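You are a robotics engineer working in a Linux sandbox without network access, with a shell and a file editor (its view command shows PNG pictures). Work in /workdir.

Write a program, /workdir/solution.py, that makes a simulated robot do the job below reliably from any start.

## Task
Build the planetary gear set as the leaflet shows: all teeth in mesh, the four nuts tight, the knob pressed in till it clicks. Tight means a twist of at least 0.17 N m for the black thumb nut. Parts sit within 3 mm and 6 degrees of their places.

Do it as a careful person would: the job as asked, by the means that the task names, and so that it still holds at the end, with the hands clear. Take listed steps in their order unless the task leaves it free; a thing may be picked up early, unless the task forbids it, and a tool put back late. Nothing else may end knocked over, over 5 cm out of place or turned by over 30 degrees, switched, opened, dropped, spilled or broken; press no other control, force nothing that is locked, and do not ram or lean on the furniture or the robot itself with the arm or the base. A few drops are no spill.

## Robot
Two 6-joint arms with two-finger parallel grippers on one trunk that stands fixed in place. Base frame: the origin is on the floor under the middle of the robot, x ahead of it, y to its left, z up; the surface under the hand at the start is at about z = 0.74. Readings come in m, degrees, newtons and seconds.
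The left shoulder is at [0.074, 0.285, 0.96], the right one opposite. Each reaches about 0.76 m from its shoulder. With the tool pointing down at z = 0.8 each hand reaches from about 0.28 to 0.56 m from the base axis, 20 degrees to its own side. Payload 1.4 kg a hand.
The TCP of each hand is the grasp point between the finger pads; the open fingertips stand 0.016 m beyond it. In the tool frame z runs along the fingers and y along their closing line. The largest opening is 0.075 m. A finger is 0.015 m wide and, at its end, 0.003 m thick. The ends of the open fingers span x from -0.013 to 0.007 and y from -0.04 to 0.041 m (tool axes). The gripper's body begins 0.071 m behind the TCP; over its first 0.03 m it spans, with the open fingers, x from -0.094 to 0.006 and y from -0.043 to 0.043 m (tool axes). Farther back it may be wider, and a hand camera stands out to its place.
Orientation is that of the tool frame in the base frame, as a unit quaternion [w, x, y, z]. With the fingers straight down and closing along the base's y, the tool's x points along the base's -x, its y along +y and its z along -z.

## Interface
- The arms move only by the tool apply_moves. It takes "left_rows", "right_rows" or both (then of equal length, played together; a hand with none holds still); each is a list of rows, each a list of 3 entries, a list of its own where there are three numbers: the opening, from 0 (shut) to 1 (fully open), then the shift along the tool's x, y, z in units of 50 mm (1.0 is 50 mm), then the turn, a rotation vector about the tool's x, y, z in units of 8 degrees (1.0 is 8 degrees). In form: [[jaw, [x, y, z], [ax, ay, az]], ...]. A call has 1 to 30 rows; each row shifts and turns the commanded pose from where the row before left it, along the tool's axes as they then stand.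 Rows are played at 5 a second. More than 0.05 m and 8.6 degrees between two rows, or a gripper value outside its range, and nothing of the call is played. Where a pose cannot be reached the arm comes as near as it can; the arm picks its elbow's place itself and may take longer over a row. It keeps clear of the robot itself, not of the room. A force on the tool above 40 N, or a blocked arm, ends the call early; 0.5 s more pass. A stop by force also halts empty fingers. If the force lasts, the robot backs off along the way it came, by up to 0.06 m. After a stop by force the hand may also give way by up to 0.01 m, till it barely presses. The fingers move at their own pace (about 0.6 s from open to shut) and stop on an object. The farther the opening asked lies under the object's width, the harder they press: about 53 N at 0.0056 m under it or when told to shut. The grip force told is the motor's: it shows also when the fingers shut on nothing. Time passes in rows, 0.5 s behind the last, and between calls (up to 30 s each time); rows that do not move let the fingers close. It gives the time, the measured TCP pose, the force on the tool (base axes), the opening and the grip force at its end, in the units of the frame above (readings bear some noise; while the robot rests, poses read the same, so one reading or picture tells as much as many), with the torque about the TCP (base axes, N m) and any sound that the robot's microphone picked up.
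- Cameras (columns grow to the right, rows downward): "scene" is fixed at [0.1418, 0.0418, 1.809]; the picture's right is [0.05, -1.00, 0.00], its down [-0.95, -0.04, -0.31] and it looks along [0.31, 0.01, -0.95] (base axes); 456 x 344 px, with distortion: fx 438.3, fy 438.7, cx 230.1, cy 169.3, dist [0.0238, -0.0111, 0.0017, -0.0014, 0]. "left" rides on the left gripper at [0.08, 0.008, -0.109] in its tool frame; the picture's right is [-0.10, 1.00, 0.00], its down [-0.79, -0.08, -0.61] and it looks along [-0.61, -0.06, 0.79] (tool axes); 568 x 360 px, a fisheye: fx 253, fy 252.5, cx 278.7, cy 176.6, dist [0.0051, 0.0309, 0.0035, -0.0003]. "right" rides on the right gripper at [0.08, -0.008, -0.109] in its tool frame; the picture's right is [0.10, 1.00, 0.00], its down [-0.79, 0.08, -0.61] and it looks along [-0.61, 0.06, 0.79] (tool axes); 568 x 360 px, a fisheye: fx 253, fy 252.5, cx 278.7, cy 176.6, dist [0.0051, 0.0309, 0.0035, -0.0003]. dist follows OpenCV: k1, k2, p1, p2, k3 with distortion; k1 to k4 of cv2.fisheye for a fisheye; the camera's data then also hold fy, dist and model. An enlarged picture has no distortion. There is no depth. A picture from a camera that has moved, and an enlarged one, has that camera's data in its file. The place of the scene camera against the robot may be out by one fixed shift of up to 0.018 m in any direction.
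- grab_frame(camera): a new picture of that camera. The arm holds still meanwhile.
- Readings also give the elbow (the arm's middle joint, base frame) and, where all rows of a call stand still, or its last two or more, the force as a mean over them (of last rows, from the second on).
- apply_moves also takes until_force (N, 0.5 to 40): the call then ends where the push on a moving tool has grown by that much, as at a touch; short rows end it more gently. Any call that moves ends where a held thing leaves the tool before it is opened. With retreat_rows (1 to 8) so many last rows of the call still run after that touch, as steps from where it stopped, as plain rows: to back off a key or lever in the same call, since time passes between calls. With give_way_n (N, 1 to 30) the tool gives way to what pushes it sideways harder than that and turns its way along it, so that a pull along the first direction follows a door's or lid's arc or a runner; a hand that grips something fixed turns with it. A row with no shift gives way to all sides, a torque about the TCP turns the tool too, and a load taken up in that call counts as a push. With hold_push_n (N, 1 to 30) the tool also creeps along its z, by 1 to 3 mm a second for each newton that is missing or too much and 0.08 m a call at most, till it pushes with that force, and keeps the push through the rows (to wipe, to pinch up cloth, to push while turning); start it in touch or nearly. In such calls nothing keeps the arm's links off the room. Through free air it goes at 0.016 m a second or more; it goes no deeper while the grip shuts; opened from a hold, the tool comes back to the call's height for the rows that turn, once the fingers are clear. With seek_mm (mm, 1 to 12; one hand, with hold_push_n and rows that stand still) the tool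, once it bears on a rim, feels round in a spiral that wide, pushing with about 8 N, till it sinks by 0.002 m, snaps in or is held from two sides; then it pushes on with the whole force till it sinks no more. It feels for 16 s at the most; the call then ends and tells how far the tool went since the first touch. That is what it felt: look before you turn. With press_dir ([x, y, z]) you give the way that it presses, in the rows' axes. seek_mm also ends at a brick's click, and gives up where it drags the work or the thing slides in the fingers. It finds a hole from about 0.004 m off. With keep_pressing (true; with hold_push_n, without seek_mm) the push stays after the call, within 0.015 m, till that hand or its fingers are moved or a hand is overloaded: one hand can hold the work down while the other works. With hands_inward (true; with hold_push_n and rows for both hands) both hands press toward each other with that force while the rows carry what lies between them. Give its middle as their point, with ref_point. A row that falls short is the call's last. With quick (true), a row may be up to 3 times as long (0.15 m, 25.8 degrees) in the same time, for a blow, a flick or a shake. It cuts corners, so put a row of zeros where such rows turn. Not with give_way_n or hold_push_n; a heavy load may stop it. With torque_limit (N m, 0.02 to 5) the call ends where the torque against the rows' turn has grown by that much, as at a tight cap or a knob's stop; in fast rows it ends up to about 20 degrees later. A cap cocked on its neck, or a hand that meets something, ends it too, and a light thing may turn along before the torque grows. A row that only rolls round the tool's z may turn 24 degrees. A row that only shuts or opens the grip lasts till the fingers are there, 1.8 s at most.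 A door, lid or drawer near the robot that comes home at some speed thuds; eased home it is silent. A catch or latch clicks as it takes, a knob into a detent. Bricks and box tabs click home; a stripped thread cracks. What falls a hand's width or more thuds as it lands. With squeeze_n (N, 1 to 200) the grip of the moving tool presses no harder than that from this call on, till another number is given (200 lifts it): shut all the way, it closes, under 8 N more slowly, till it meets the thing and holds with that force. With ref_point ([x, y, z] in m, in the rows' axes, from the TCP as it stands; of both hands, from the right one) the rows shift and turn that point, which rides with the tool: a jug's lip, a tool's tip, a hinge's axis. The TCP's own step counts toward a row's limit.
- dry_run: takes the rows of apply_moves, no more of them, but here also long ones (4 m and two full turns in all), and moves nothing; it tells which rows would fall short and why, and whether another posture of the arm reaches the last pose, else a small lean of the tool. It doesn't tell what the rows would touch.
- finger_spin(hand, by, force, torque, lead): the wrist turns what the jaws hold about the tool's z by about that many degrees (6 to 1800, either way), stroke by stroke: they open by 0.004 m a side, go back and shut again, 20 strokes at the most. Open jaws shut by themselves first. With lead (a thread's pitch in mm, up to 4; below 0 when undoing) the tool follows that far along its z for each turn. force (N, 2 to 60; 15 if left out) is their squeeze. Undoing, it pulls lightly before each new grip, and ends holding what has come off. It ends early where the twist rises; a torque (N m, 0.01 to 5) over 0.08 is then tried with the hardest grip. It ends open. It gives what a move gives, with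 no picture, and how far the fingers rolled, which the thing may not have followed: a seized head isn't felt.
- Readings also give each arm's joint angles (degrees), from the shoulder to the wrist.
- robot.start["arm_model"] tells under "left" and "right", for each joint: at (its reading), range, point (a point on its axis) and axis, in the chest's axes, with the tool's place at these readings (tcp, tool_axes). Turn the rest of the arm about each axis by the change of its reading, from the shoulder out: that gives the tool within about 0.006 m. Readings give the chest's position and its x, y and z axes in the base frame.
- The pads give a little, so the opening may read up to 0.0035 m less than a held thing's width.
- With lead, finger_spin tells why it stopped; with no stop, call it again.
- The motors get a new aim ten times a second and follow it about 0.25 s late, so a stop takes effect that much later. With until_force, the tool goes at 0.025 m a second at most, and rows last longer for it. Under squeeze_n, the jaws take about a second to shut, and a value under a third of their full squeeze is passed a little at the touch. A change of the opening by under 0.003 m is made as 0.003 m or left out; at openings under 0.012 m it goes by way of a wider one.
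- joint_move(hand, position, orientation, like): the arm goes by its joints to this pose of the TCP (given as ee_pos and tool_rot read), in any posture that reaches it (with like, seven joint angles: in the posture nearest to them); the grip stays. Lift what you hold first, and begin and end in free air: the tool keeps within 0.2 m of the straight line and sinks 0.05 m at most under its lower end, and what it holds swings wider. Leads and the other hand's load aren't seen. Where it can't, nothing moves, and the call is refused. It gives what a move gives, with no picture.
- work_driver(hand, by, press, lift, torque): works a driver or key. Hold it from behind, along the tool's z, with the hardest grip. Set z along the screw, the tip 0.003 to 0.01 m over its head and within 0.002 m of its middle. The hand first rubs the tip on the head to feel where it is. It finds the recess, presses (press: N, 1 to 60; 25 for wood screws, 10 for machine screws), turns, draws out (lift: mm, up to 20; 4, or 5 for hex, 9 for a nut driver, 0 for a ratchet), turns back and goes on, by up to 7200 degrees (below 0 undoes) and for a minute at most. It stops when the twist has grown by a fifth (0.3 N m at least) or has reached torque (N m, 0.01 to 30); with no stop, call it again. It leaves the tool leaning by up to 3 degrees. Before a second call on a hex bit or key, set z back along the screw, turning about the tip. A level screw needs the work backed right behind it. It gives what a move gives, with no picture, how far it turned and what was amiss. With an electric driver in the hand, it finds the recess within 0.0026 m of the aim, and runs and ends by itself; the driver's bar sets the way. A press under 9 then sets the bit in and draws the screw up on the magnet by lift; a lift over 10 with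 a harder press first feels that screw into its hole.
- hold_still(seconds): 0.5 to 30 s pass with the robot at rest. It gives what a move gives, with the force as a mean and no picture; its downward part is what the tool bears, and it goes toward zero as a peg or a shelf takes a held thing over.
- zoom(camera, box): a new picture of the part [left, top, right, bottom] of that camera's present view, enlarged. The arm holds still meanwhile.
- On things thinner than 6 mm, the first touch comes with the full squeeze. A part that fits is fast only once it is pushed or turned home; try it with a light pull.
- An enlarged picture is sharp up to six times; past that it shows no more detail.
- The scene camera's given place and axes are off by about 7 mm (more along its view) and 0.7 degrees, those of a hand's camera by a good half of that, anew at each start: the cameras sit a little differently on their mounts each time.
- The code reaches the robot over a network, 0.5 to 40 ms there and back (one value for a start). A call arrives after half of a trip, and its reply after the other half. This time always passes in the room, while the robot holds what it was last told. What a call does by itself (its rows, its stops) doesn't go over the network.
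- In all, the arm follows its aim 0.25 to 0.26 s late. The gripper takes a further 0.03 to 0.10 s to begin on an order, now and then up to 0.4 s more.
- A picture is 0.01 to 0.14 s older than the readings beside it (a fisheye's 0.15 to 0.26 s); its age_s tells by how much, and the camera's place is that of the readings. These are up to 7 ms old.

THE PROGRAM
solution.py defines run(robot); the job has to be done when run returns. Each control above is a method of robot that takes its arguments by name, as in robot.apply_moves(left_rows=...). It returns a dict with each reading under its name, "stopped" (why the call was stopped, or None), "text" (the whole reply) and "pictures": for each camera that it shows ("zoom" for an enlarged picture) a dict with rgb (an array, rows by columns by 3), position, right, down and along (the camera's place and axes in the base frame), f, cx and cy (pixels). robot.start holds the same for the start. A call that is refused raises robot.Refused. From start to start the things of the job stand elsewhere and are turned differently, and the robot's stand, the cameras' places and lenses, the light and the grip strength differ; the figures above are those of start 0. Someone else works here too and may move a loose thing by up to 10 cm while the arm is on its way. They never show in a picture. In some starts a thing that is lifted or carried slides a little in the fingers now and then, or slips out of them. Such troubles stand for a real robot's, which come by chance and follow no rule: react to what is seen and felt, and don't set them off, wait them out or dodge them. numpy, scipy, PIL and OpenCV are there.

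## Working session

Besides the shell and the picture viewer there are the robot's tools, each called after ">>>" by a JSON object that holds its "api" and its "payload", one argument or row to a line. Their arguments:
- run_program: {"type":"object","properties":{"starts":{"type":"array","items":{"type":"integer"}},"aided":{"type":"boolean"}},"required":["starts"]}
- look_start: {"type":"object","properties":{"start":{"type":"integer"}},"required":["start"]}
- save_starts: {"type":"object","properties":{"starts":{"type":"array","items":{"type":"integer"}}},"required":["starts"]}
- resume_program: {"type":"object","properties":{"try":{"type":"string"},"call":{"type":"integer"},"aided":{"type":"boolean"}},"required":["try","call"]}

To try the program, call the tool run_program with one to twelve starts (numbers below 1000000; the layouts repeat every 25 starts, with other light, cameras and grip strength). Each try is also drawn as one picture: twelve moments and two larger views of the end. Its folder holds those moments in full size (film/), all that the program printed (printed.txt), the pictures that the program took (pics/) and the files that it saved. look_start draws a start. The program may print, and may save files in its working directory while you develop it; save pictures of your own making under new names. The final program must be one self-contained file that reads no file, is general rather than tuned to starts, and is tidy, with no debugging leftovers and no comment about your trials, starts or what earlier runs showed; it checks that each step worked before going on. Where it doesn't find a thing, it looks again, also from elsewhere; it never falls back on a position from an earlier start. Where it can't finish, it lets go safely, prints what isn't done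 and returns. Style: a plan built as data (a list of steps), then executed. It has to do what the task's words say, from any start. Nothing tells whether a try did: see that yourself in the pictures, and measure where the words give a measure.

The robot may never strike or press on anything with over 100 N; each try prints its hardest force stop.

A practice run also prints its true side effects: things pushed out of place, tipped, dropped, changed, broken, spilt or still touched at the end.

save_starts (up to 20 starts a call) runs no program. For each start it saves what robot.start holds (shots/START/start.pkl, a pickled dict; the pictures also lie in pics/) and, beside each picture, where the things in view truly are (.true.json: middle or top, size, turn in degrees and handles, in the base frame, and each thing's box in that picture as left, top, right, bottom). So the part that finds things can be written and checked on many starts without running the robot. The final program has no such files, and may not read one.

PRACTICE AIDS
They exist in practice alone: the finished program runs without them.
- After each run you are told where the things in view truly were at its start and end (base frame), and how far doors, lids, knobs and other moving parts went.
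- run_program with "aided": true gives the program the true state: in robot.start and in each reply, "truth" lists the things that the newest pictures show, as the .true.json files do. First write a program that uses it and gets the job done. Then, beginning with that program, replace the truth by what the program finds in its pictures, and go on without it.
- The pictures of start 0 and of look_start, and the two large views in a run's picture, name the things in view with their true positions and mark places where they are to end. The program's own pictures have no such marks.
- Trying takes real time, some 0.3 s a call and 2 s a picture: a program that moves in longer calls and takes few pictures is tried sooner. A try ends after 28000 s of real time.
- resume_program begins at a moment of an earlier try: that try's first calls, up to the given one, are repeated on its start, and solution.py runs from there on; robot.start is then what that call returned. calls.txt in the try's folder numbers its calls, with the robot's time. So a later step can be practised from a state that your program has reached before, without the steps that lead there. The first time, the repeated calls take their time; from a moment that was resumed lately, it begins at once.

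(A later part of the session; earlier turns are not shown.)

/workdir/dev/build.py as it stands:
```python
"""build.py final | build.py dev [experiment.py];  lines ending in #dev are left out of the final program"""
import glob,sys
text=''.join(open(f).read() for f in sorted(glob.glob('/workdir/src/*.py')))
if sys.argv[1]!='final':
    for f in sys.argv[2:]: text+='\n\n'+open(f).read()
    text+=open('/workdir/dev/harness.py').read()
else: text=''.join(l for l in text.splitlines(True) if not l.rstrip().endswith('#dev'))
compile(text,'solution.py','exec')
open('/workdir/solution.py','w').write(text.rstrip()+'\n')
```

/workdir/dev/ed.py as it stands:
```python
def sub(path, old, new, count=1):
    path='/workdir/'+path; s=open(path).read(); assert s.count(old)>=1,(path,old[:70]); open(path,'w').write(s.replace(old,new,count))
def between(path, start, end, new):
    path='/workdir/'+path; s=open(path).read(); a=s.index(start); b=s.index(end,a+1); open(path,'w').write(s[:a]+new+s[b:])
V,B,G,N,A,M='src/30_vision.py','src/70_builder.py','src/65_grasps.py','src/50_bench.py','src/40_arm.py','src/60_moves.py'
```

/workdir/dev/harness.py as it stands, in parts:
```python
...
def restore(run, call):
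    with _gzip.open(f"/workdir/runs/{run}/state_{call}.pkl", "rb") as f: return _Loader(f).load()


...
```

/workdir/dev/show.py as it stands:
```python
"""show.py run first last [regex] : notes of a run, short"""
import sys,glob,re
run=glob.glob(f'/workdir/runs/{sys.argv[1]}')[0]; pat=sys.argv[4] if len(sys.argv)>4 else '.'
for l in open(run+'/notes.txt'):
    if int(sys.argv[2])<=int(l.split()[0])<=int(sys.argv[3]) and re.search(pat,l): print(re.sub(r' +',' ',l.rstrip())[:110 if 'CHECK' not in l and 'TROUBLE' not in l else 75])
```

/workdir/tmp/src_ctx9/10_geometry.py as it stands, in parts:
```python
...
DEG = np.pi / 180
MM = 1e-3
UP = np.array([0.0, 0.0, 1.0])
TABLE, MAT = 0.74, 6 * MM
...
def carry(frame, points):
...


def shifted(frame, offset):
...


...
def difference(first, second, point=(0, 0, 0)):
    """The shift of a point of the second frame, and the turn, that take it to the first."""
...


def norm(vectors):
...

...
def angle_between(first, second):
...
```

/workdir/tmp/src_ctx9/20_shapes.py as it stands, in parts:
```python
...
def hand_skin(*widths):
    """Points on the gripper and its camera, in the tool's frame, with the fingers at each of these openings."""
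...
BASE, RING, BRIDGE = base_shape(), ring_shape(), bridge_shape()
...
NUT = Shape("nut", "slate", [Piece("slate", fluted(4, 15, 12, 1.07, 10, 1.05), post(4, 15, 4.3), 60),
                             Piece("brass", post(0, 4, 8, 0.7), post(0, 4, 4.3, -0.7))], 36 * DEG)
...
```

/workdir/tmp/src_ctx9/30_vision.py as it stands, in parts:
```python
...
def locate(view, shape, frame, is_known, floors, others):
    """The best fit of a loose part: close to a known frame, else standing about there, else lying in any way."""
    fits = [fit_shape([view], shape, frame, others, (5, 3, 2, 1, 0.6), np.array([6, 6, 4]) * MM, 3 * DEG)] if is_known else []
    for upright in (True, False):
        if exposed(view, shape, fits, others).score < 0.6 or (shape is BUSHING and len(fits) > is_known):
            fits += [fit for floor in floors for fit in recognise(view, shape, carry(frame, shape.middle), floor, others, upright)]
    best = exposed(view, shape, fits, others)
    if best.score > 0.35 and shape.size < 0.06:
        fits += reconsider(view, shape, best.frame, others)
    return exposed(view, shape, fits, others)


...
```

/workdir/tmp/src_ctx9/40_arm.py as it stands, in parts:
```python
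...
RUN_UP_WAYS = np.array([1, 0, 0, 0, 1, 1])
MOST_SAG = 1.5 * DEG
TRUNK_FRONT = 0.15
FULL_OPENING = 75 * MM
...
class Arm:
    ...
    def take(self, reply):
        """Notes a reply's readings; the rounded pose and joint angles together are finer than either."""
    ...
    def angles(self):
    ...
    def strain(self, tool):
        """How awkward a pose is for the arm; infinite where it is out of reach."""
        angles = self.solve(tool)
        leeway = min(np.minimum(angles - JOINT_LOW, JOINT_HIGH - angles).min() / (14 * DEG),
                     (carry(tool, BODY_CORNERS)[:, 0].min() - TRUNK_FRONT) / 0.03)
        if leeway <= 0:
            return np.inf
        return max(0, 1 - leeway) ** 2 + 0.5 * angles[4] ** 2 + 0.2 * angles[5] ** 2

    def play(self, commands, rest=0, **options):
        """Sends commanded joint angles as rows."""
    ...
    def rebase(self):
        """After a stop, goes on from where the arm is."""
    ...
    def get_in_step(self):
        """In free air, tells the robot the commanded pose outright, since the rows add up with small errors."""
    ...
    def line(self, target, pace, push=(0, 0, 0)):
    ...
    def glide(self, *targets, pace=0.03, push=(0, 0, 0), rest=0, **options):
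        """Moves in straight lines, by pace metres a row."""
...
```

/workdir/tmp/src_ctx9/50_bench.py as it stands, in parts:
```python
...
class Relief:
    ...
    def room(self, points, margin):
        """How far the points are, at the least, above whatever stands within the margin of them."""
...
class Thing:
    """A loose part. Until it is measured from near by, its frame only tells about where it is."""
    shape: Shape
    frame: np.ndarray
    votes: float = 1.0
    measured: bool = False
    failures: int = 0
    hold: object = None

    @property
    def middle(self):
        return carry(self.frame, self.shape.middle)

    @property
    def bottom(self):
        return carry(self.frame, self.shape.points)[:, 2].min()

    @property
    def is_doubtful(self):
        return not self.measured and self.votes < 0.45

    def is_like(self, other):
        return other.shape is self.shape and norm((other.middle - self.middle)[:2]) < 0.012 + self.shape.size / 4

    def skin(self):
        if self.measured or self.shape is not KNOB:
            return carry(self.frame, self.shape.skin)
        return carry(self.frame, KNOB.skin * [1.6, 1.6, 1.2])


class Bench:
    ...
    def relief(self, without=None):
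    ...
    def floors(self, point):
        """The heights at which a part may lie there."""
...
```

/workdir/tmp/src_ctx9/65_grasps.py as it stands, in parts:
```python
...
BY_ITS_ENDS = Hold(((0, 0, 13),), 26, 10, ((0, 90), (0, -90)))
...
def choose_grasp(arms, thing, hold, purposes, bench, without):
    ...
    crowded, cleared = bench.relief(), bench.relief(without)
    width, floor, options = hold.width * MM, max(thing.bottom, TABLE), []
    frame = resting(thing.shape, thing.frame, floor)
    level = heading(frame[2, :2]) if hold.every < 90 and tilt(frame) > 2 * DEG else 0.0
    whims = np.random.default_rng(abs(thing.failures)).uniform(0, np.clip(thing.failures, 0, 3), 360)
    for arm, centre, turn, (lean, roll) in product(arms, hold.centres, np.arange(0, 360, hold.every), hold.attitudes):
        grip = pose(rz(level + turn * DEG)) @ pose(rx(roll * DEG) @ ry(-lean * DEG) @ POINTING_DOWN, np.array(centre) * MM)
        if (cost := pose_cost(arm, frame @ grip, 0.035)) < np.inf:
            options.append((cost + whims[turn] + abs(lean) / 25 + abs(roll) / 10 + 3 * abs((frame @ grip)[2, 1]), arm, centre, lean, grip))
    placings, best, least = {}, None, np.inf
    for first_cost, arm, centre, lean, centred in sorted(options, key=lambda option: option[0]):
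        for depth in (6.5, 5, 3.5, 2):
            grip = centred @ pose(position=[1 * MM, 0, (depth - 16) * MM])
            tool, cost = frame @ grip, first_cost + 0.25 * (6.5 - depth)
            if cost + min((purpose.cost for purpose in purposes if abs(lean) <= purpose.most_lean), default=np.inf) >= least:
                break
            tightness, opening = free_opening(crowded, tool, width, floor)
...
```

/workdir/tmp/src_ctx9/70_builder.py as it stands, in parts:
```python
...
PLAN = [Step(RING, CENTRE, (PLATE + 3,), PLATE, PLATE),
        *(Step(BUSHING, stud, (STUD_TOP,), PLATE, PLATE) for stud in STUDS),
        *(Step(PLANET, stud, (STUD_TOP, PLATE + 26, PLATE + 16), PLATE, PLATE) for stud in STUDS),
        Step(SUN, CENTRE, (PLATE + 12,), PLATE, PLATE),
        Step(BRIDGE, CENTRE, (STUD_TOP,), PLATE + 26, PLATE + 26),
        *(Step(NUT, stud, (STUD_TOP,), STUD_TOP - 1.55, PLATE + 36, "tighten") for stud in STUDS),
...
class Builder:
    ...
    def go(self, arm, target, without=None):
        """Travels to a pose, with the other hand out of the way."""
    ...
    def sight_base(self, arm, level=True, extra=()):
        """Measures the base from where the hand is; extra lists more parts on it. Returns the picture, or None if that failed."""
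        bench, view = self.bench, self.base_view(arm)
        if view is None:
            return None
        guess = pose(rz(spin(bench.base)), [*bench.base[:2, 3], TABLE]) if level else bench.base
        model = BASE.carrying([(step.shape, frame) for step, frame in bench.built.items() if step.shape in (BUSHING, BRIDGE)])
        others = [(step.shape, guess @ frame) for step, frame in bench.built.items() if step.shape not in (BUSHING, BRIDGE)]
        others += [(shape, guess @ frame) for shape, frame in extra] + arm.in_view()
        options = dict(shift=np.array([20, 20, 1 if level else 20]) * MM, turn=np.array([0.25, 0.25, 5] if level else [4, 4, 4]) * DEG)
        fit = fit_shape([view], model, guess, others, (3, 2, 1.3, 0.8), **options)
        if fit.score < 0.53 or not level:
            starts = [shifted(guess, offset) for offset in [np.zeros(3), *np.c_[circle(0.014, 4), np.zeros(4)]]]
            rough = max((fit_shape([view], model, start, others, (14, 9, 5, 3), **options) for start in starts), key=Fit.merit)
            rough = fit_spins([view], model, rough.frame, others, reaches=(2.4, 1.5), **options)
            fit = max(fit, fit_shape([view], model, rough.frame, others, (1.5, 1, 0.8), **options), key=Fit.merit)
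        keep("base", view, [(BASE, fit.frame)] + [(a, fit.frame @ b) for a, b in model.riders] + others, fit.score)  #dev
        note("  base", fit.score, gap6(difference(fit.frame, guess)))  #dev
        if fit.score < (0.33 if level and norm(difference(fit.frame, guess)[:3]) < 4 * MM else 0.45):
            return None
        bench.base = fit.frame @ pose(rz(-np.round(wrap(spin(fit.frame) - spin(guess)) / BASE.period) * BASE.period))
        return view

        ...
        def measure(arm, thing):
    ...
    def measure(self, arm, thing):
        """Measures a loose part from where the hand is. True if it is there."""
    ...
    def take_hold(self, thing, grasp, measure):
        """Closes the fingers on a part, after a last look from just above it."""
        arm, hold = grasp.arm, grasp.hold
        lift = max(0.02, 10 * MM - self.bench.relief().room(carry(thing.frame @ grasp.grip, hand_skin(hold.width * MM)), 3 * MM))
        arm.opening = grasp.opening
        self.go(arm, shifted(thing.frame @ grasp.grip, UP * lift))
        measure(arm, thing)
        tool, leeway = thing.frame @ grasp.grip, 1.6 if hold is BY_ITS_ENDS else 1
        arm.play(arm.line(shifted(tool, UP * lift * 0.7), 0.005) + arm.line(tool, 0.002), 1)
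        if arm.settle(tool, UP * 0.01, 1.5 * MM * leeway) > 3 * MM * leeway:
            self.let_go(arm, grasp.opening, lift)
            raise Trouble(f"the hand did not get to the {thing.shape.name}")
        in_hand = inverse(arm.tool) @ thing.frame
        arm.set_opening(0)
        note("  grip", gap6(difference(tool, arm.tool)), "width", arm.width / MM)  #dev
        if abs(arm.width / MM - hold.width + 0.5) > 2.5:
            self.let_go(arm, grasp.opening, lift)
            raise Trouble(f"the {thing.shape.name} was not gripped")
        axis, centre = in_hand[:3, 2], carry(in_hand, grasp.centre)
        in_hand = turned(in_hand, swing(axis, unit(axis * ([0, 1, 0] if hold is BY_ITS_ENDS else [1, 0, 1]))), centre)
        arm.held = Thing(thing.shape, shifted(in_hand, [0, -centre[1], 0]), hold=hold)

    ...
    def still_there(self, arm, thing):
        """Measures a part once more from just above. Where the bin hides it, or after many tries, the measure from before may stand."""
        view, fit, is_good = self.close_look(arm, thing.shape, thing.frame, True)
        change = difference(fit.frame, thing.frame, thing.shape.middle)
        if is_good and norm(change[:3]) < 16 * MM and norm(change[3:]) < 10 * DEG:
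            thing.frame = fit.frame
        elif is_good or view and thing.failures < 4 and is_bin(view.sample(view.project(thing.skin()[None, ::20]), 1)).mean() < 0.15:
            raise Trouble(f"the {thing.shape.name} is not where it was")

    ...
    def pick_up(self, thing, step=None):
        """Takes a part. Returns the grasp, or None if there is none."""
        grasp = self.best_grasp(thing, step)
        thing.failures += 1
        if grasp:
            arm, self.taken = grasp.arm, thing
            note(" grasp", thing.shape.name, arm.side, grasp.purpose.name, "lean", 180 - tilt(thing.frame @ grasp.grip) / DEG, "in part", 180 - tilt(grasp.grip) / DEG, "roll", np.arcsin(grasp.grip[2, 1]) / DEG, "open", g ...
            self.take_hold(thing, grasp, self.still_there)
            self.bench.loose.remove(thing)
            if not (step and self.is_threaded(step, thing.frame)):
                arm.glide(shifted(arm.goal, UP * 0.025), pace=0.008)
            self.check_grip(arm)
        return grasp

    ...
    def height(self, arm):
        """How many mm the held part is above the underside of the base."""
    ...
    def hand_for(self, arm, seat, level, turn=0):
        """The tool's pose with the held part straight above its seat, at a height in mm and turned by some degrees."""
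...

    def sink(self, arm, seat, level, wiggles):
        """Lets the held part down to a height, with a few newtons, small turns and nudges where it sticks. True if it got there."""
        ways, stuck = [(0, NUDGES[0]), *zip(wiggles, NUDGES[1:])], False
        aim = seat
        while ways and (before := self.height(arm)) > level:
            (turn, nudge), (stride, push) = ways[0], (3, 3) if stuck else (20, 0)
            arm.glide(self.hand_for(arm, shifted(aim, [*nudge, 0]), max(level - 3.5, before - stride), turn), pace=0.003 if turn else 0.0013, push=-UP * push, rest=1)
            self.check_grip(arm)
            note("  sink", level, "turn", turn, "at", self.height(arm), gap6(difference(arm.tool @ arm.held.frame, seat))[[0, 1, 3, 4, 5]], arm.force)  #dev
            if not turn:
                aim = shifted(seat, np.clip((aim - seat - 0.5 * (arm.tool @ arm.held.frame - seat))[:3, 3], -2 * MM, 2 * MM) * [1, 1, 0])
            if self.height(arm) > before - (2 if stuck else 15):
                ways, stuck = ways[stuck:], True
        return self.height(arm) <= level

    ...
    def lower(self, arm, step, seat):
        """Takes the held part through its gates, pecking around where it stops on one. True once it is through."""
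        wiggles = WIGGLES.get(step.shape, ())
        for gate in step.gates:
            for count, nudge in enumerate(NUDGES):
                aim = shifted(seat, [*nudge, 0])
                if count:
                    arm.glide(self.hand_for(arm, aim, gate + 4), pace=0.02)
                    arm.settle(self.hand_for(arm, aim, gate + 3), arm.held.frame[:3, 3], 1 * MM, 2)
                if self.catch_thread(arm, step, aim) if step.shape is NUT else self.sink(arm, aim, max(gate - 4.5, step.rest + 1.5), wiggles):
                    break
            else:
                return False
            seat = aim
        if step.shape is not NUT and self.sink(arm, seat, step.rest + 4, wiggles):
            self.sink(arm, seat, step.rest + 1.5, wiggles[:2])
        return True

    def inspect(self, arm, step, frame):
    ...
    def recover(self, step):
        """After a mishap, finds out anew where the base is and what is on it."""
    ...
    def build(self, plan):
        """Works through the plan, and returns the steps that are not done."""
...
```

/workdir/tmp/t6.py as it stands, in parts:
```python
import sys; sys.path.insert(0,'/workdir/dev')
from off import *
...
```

```bash
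cd /workdir && cat > tmp/e.py <<'EOF'
import sys; sys.path.insert(0,'/workdir/dev')
from ed import *
sub(V,"if best.score > 0.35 and shape.size < 0.06:","if best.score > 0.35 and shape.size < 0.06 and floors[0] < TABLE + MAT:")
sub(A,"""        if leeway <= 0:
            return np.inf
        return max(0, 1 - leeway) ** 2 + 0.5 * angles[4] ** 2 + 0.2 * angles[5] ** 2
""","""        if leeway <= 0 or -self.sign * angles[0] > MOST_INWARD:
            return np.inf
        elbow = np.interp(angles[2] / DEG, (34, 39, 138, 144), (5, 0, 0, 5))
        return max(0, 1 - leeway) ** 2 + elbow + 0.5 * angles[4] ** 2 + 0.2 * angles[5] ** 2
""")
sub(A,"MOST_SAG = 1.5 * DEG\n","MOST_SAG, MOST_INWARD = 1.5 * DEG, 71 * DEG\n")
sub(N,"""    failures: int = 0
    hold: object = None
""","""    failures: int = 0
    hold: object = None
    tried: tuple = ()
""")
sub(N,'''"""A loose part. Until it is measured from near by, its frame only tells about where it is."""''','''"""A loose part, with the arms and tool poses that were tried on it. Until it is measured, its frame is rough."""''')
sub(G,"""            options.append((cost + whims[turn]""","""            cost += 3 * sum(other is arm and np.sum((frame @ grip * tool)[:3, :3]) > 1 + 2 * np.cos(25 * DEG) for other, tool in thing.tried)
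            options.append((cost + whims[turn]""")
sub(B,"""            arm, self.taken = grasp.arm, thing
""","""            arm, self.taken = grasp.arm, thing
            thing.tried += ((arm, thing.frame @ grasp.grip),)
""")
between(B,"""        lift = max(0.02, 10 * MM - self.bench.relief().room(""","""        arm.play(arm.line(shifted(tool, UP * lift * 0.7)""","""        tool, on_axis, before = thing.frame @ grasp.grip, grasp.centre * UP, thing.frame
        lift = max(0.02, 10 * MM - self.bench.relief().room(carry(tool, hand_skin(hold.width * MM)), 3 * MM))
        arm.opening, leeway = grasp.opening, 1.6 if hold is BY_ITS_ENDS else 1
        self.go(arm, shifted(tool, UP * lift))
        measure(arm, thing)
        tool = shifted(tool, carry(thing.frame, on_axis) - carry(before, on_axis))
""")
sub(B,"""        change = difference(fit.frame, thing.frame, thing.shape.middle)
        if is_good and norm(change[:3]) < 16 * MM and norm(change[3:]) < 10 * DEG:
""","""        change = difference(fit.frame, thing.frame, thing.shape.middle)
        turn = norm(change[3:]) if thing.shape is BRIDGE else angle_between(fit.frame[:3, 2], thing.frame[:3, 2])
        if is_good and norm(change[:3]) < 16 * MM and turn < 8 * DEG:
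""")
sub(B,"< 4 * MM else 0.45):","< 4 * MM else 0.39):")
sub(B,"def sink(self, arm, seat, level, wiggles):","def sink(self, arm, seat, level, wiggles, force=3):")
sub(B,"ways[0], (3, 3) if stuck else (20, 0)","ways[0], (3, force) if stuck else (20, 0)")
sub(B,"""        if step.shape is not NUT and self.sink(arm, seat, step.rest + 4, wiggles):
            self.sink(arm, seat, step.rest + 1.5, wiggles[:2])
        return True
""","""        for force in (3, 8, 14) if step.shape is not NUT else ():
            if self.sink(arm, seat, step.rest + 4, wiggles, force):
                self.sink(arm, seat, step.rest + 1.5, wiggles[:2])
                break
            arm.glide(self.hand_for(arm, seat, self.height(arm) + 3), pace=0.002)
        return True
""")
EOF
python tmp/e.py; ls runs/034_start48/state_* | tail -12 | tr '\n' ' '; grep CHECK runs/034_start48/notes.txt | tail -1 | cut -c1-40
cat > exp/e4.py <<'EOF'
RESUME = None
MIDWAY = False
LAST = 16
SKIP_TIGHTEN = False
def experiment(robot):
    if SKIP_TIGHTEN: Builder.tighten = lambda self, step: None
    b = restore(*RESUME) if RESUME else Builder(robot)
    plan = [s for s in PLAN[:LAST + 1] if s not in b.bench.built or s.finish and b.bench.built[s][2, 3] > (s.home + 0.1) * MM]
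    if MIDWAY:
        for arm in b.arms:
            arm.take(robot.start); arm.rebase(); arm.opening = arm.width
            arm.robot.apply_moves(**{arm.side + "_rows": [[min(1, arm.width / .075), [0, 0, 0], [0, 0, 0]]]})
            arm.get_in_step()
        b.in_doubt = True
        b.recover(plan[0])
    left = b.build(plan)
    print("left", [s.shape.name for s in left])
EOF
```

```text
runs/034_start48/state_121.pkl runs/034_start48/state_144.pkl runs/034_start48/state_168.pkl runs/034_start48/state_190.pkl runs/034_start48/state_213.pkl runs/034_start48/state_234.pkl runs/034_start48/state_261.pkl runs/034_start48/state_291.pkl 291 CHECKPOINT 7 built ri(0,-1,z14) bu(0
```

```bash
cd /workdir && sed -i 's/^RESUME = .*/RESUME = ("034_start48", 291)/; s/^MIDWAY = .*/MIDWAY = True/; s/^LAST = .*/LAST = 9/' exp/e4.py && python dev/build.py dev exp/e4.py && sed -n 326,330p runs/034_start48/calls.txt | cut -c1-100
```

```text
326 730.8 s apply_moves
327 730.8 s zoom
328 731.2 s zoom
329 735.3 s apply_moves
330 736.2 s apply_moves
```

>>> {"api": "resume_program", "payload": {
  "try": "runs/034_start48",
  "call": 328,
  "aided": true
}}

```text
start 48: the program ran to its end; ended at 963 s after 104 calls; force stops 0; side effects: none; picture: runs/035_start48/film.png
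truly, at the start (base frame, m): gear base middle [0.5, 0.05, 0.769], turned -90.0 degrees; ring gear middle [0.587, 0.457, 0.753], turned 177.0 degrees; sun gear middle [0.44, 0.188, 0.758], turned -128.0 degrees; cross bridge middle [0.555, 0.301, 0.751], turned 58.0 degrees; brass bushing middle [0.474, -0.19, 0.759], turned -102.0 degrees; planet gear middle [0.441, -0.076, 0.757], turned 75.0 degrees; brass bushing middle [0.476, -0.379, 0.759], turned 148.0 degrees; planet gear middle [0.558, -0.191, 0.758], turned -76.0 degrees; brass bushing middle [0.502, -0.098, 0.759], turned 42.0 degrees; planet gear middle [0.577, -0.251, 0.758], turned -1.0 degrees; brass bushing middle [0.441, -0.356, 0.759], turned 146.0 degrees; planet gear middle [0.54, -0.316, 0.758], turned 80.0 degrees; black thumb nut middle [0.46, -0.27, 0.753], turned 92.0 degrees; black thumb nut middle [0.598, -0.11, 0.748], turned 48.0 degrees; black thumb nut middle [0.481, -0.339, 0.753], turned 140.0 degrees; black thumb nut middle [0.592, -0.061, 0.747], turned -163.0 degrees
truly, at the end (base frame, m): gear base middle [0.299, -0.006, 0.769], turned -129.0 degrees; ring gear middle [0.299, -0.006, 0.762], turned -153.0 degrees; sun gear middle [0.299, -0.005, 0.766], turned -175.0 degrees; cross bridge middle [0.555, 0.301, 0.751], turned 58.0 degrees; brass bushing middle [0.296, 0.03, 0.767], turned -20.0 degrees; planet gear middle [0.335, -0.002, 0.766], turned 172.0 degrees; brass bushing middle [0.263, -0.009, 0.767], turned 113.0 degrees; planet gear middle [0.263, -0.009, 0.766], turned -156.0 degrees; brass bushing middle [0.303, -0.041, 0.767], turned 41.0 degrees; planet gear middle [0.303, -0.041, 0.766], turned 83.0 degrees; brass bushing middle [0.335, -0.002, 0.767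], turned 174.0 degrees; planet gear middle [0.295, 0.03, 0.766], turned 112.0 degrees; black thumb nut middle [0.46, -0.27, 0.753], turned 92.0 degrees; black thumb nut middle [0.598, -0.11, 0.748], turned 48.0 degrees; black thumb nut middle [0.481, -0.339, 0.753], turned 140.0 degrees; black thumb nut middle [0.592, -0.061, 0.747], turned -163.0 degrees
left []
calls 105 wall 485 cpu 42
```

```bash
cd /workdir && python dev/show.py 035_start48 0 50 | grep -v "gear\|settle" | head -50
```

```text
10 base 0.57 [0.4 -0.9 0.5 0.2 0.1 -0.2]
13 base 0.72 [0.7 -0.2 0.2 -0.0 0.2 -0.0]
14 placed 0.71 [-0.5 -0.6 8.6 -0.9 0.6 15.1]
14 CHECKPOINT 7 built ri(0,1,z14) bu(0,-0,z14) pl(1,-1,z14) bu(-1,-1,z14) p
14 STEP 7 planet
17 seen planet 0.65 tilt 0.00 [267.8 -5.0 775.2] moved [-0.2 0.2 0.3]
17 grasp planet right fit lean 0.00 in part 0.00 roll 0.00 open 38.00
19 seen planet 0.61 tilt 0.00 [267.2 -5.2 774.3] moved [-0.6 -0.2 -0.9]
21 grip [0.2 0.5 0.8 0.3 0.1 0.3] width 19.90
22 sink 18 turn 0 at 21.28 [0.4 -0.0 -0.2 -0.3 -0.5] [-0.8 -1.1 5.3]
23 sink 18 turn 0 at 21.54 [0.7 0.0 -0.1 -0.4 -0.0] [0.4 0.3 2.1]
24 sink 18 turn -4 at 21.53 [-0.2 0.6 -0.1 -0.5 -3.6] [0.4 1.4 3.7]
25 sink 18 turn 4 at 21.45 [-0.2 0.5 -0.2 0.3 4.0] [-0.6 -0.1 4.2]
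26 sink 18 turn -9 at 21.56 [-0.5 0.2 -0.1 -0.7 -8.5] [0.1 0.0 2.1]
27 sink 18 turn 9 at 21.37 [-0.2 0.7 -0.4 0.1 8.6] [0.6 -0.7 4.6]
29 sink 18 turn -15 at 21.29 [-0.1 -0.2 0.4 -0.8 -14.8] [0.2 1.3 3.1]
31 sink 18 turn 15 at 14.34 [-1.7 1.2 -0.4 -0.6 14.3] [0.1 -2.0 1.2]
36 base 0.73 [0.1 -0.3 -0.1 -0.1 0.4 -0.0]
37 placed 0.63 [-1.2 -0.7 0.9 0.0 -0.1 -1.5]
37 CHECKPOINT 8 built ri(0,0,z14) bu(0,-0,z14) pl(1,-0,z14) bu(0,-1,z14) pl
37 STEP 8 planet
40 seen planet 0.04 tilt 42.87 [565.9 -170.9 765.2] moved [6.9 17.9 8.2]
43 seen planet 0.06 tilt 90.00 [566.4 -211.3 765.5] moved [7.5 -22.6 8.5]
46 seen planet 0.85 tilt 0.00 [586.3 -245.6 756.8] moved [9.0 2.3 -0.2]
46 grasp planet right fit lean 15.00 in part 15.00 roll 0.00 open 38.00
48 seen planet 0.87 tilt 0.00 [585.2 -244.1 756.8] moved [-1.1 1.5 0.0]
50 grip [-0.2 0.7 -0.8 0.1 0.2 0.4] width 20.10
```

```bash
cd /workdir && sed -i 's/^RESUME = .*/RESUME = None/; s/^MIDWAY = .*/MIDWAY = False/; s/^LAST = .*/LAST = 16/' exp/e4.py && python dev/build.py dev exp/e4.py && rm -rf tmp/src_ctx9 && cp -r src tmp/src_ctx9
```

```text
(no output)
```

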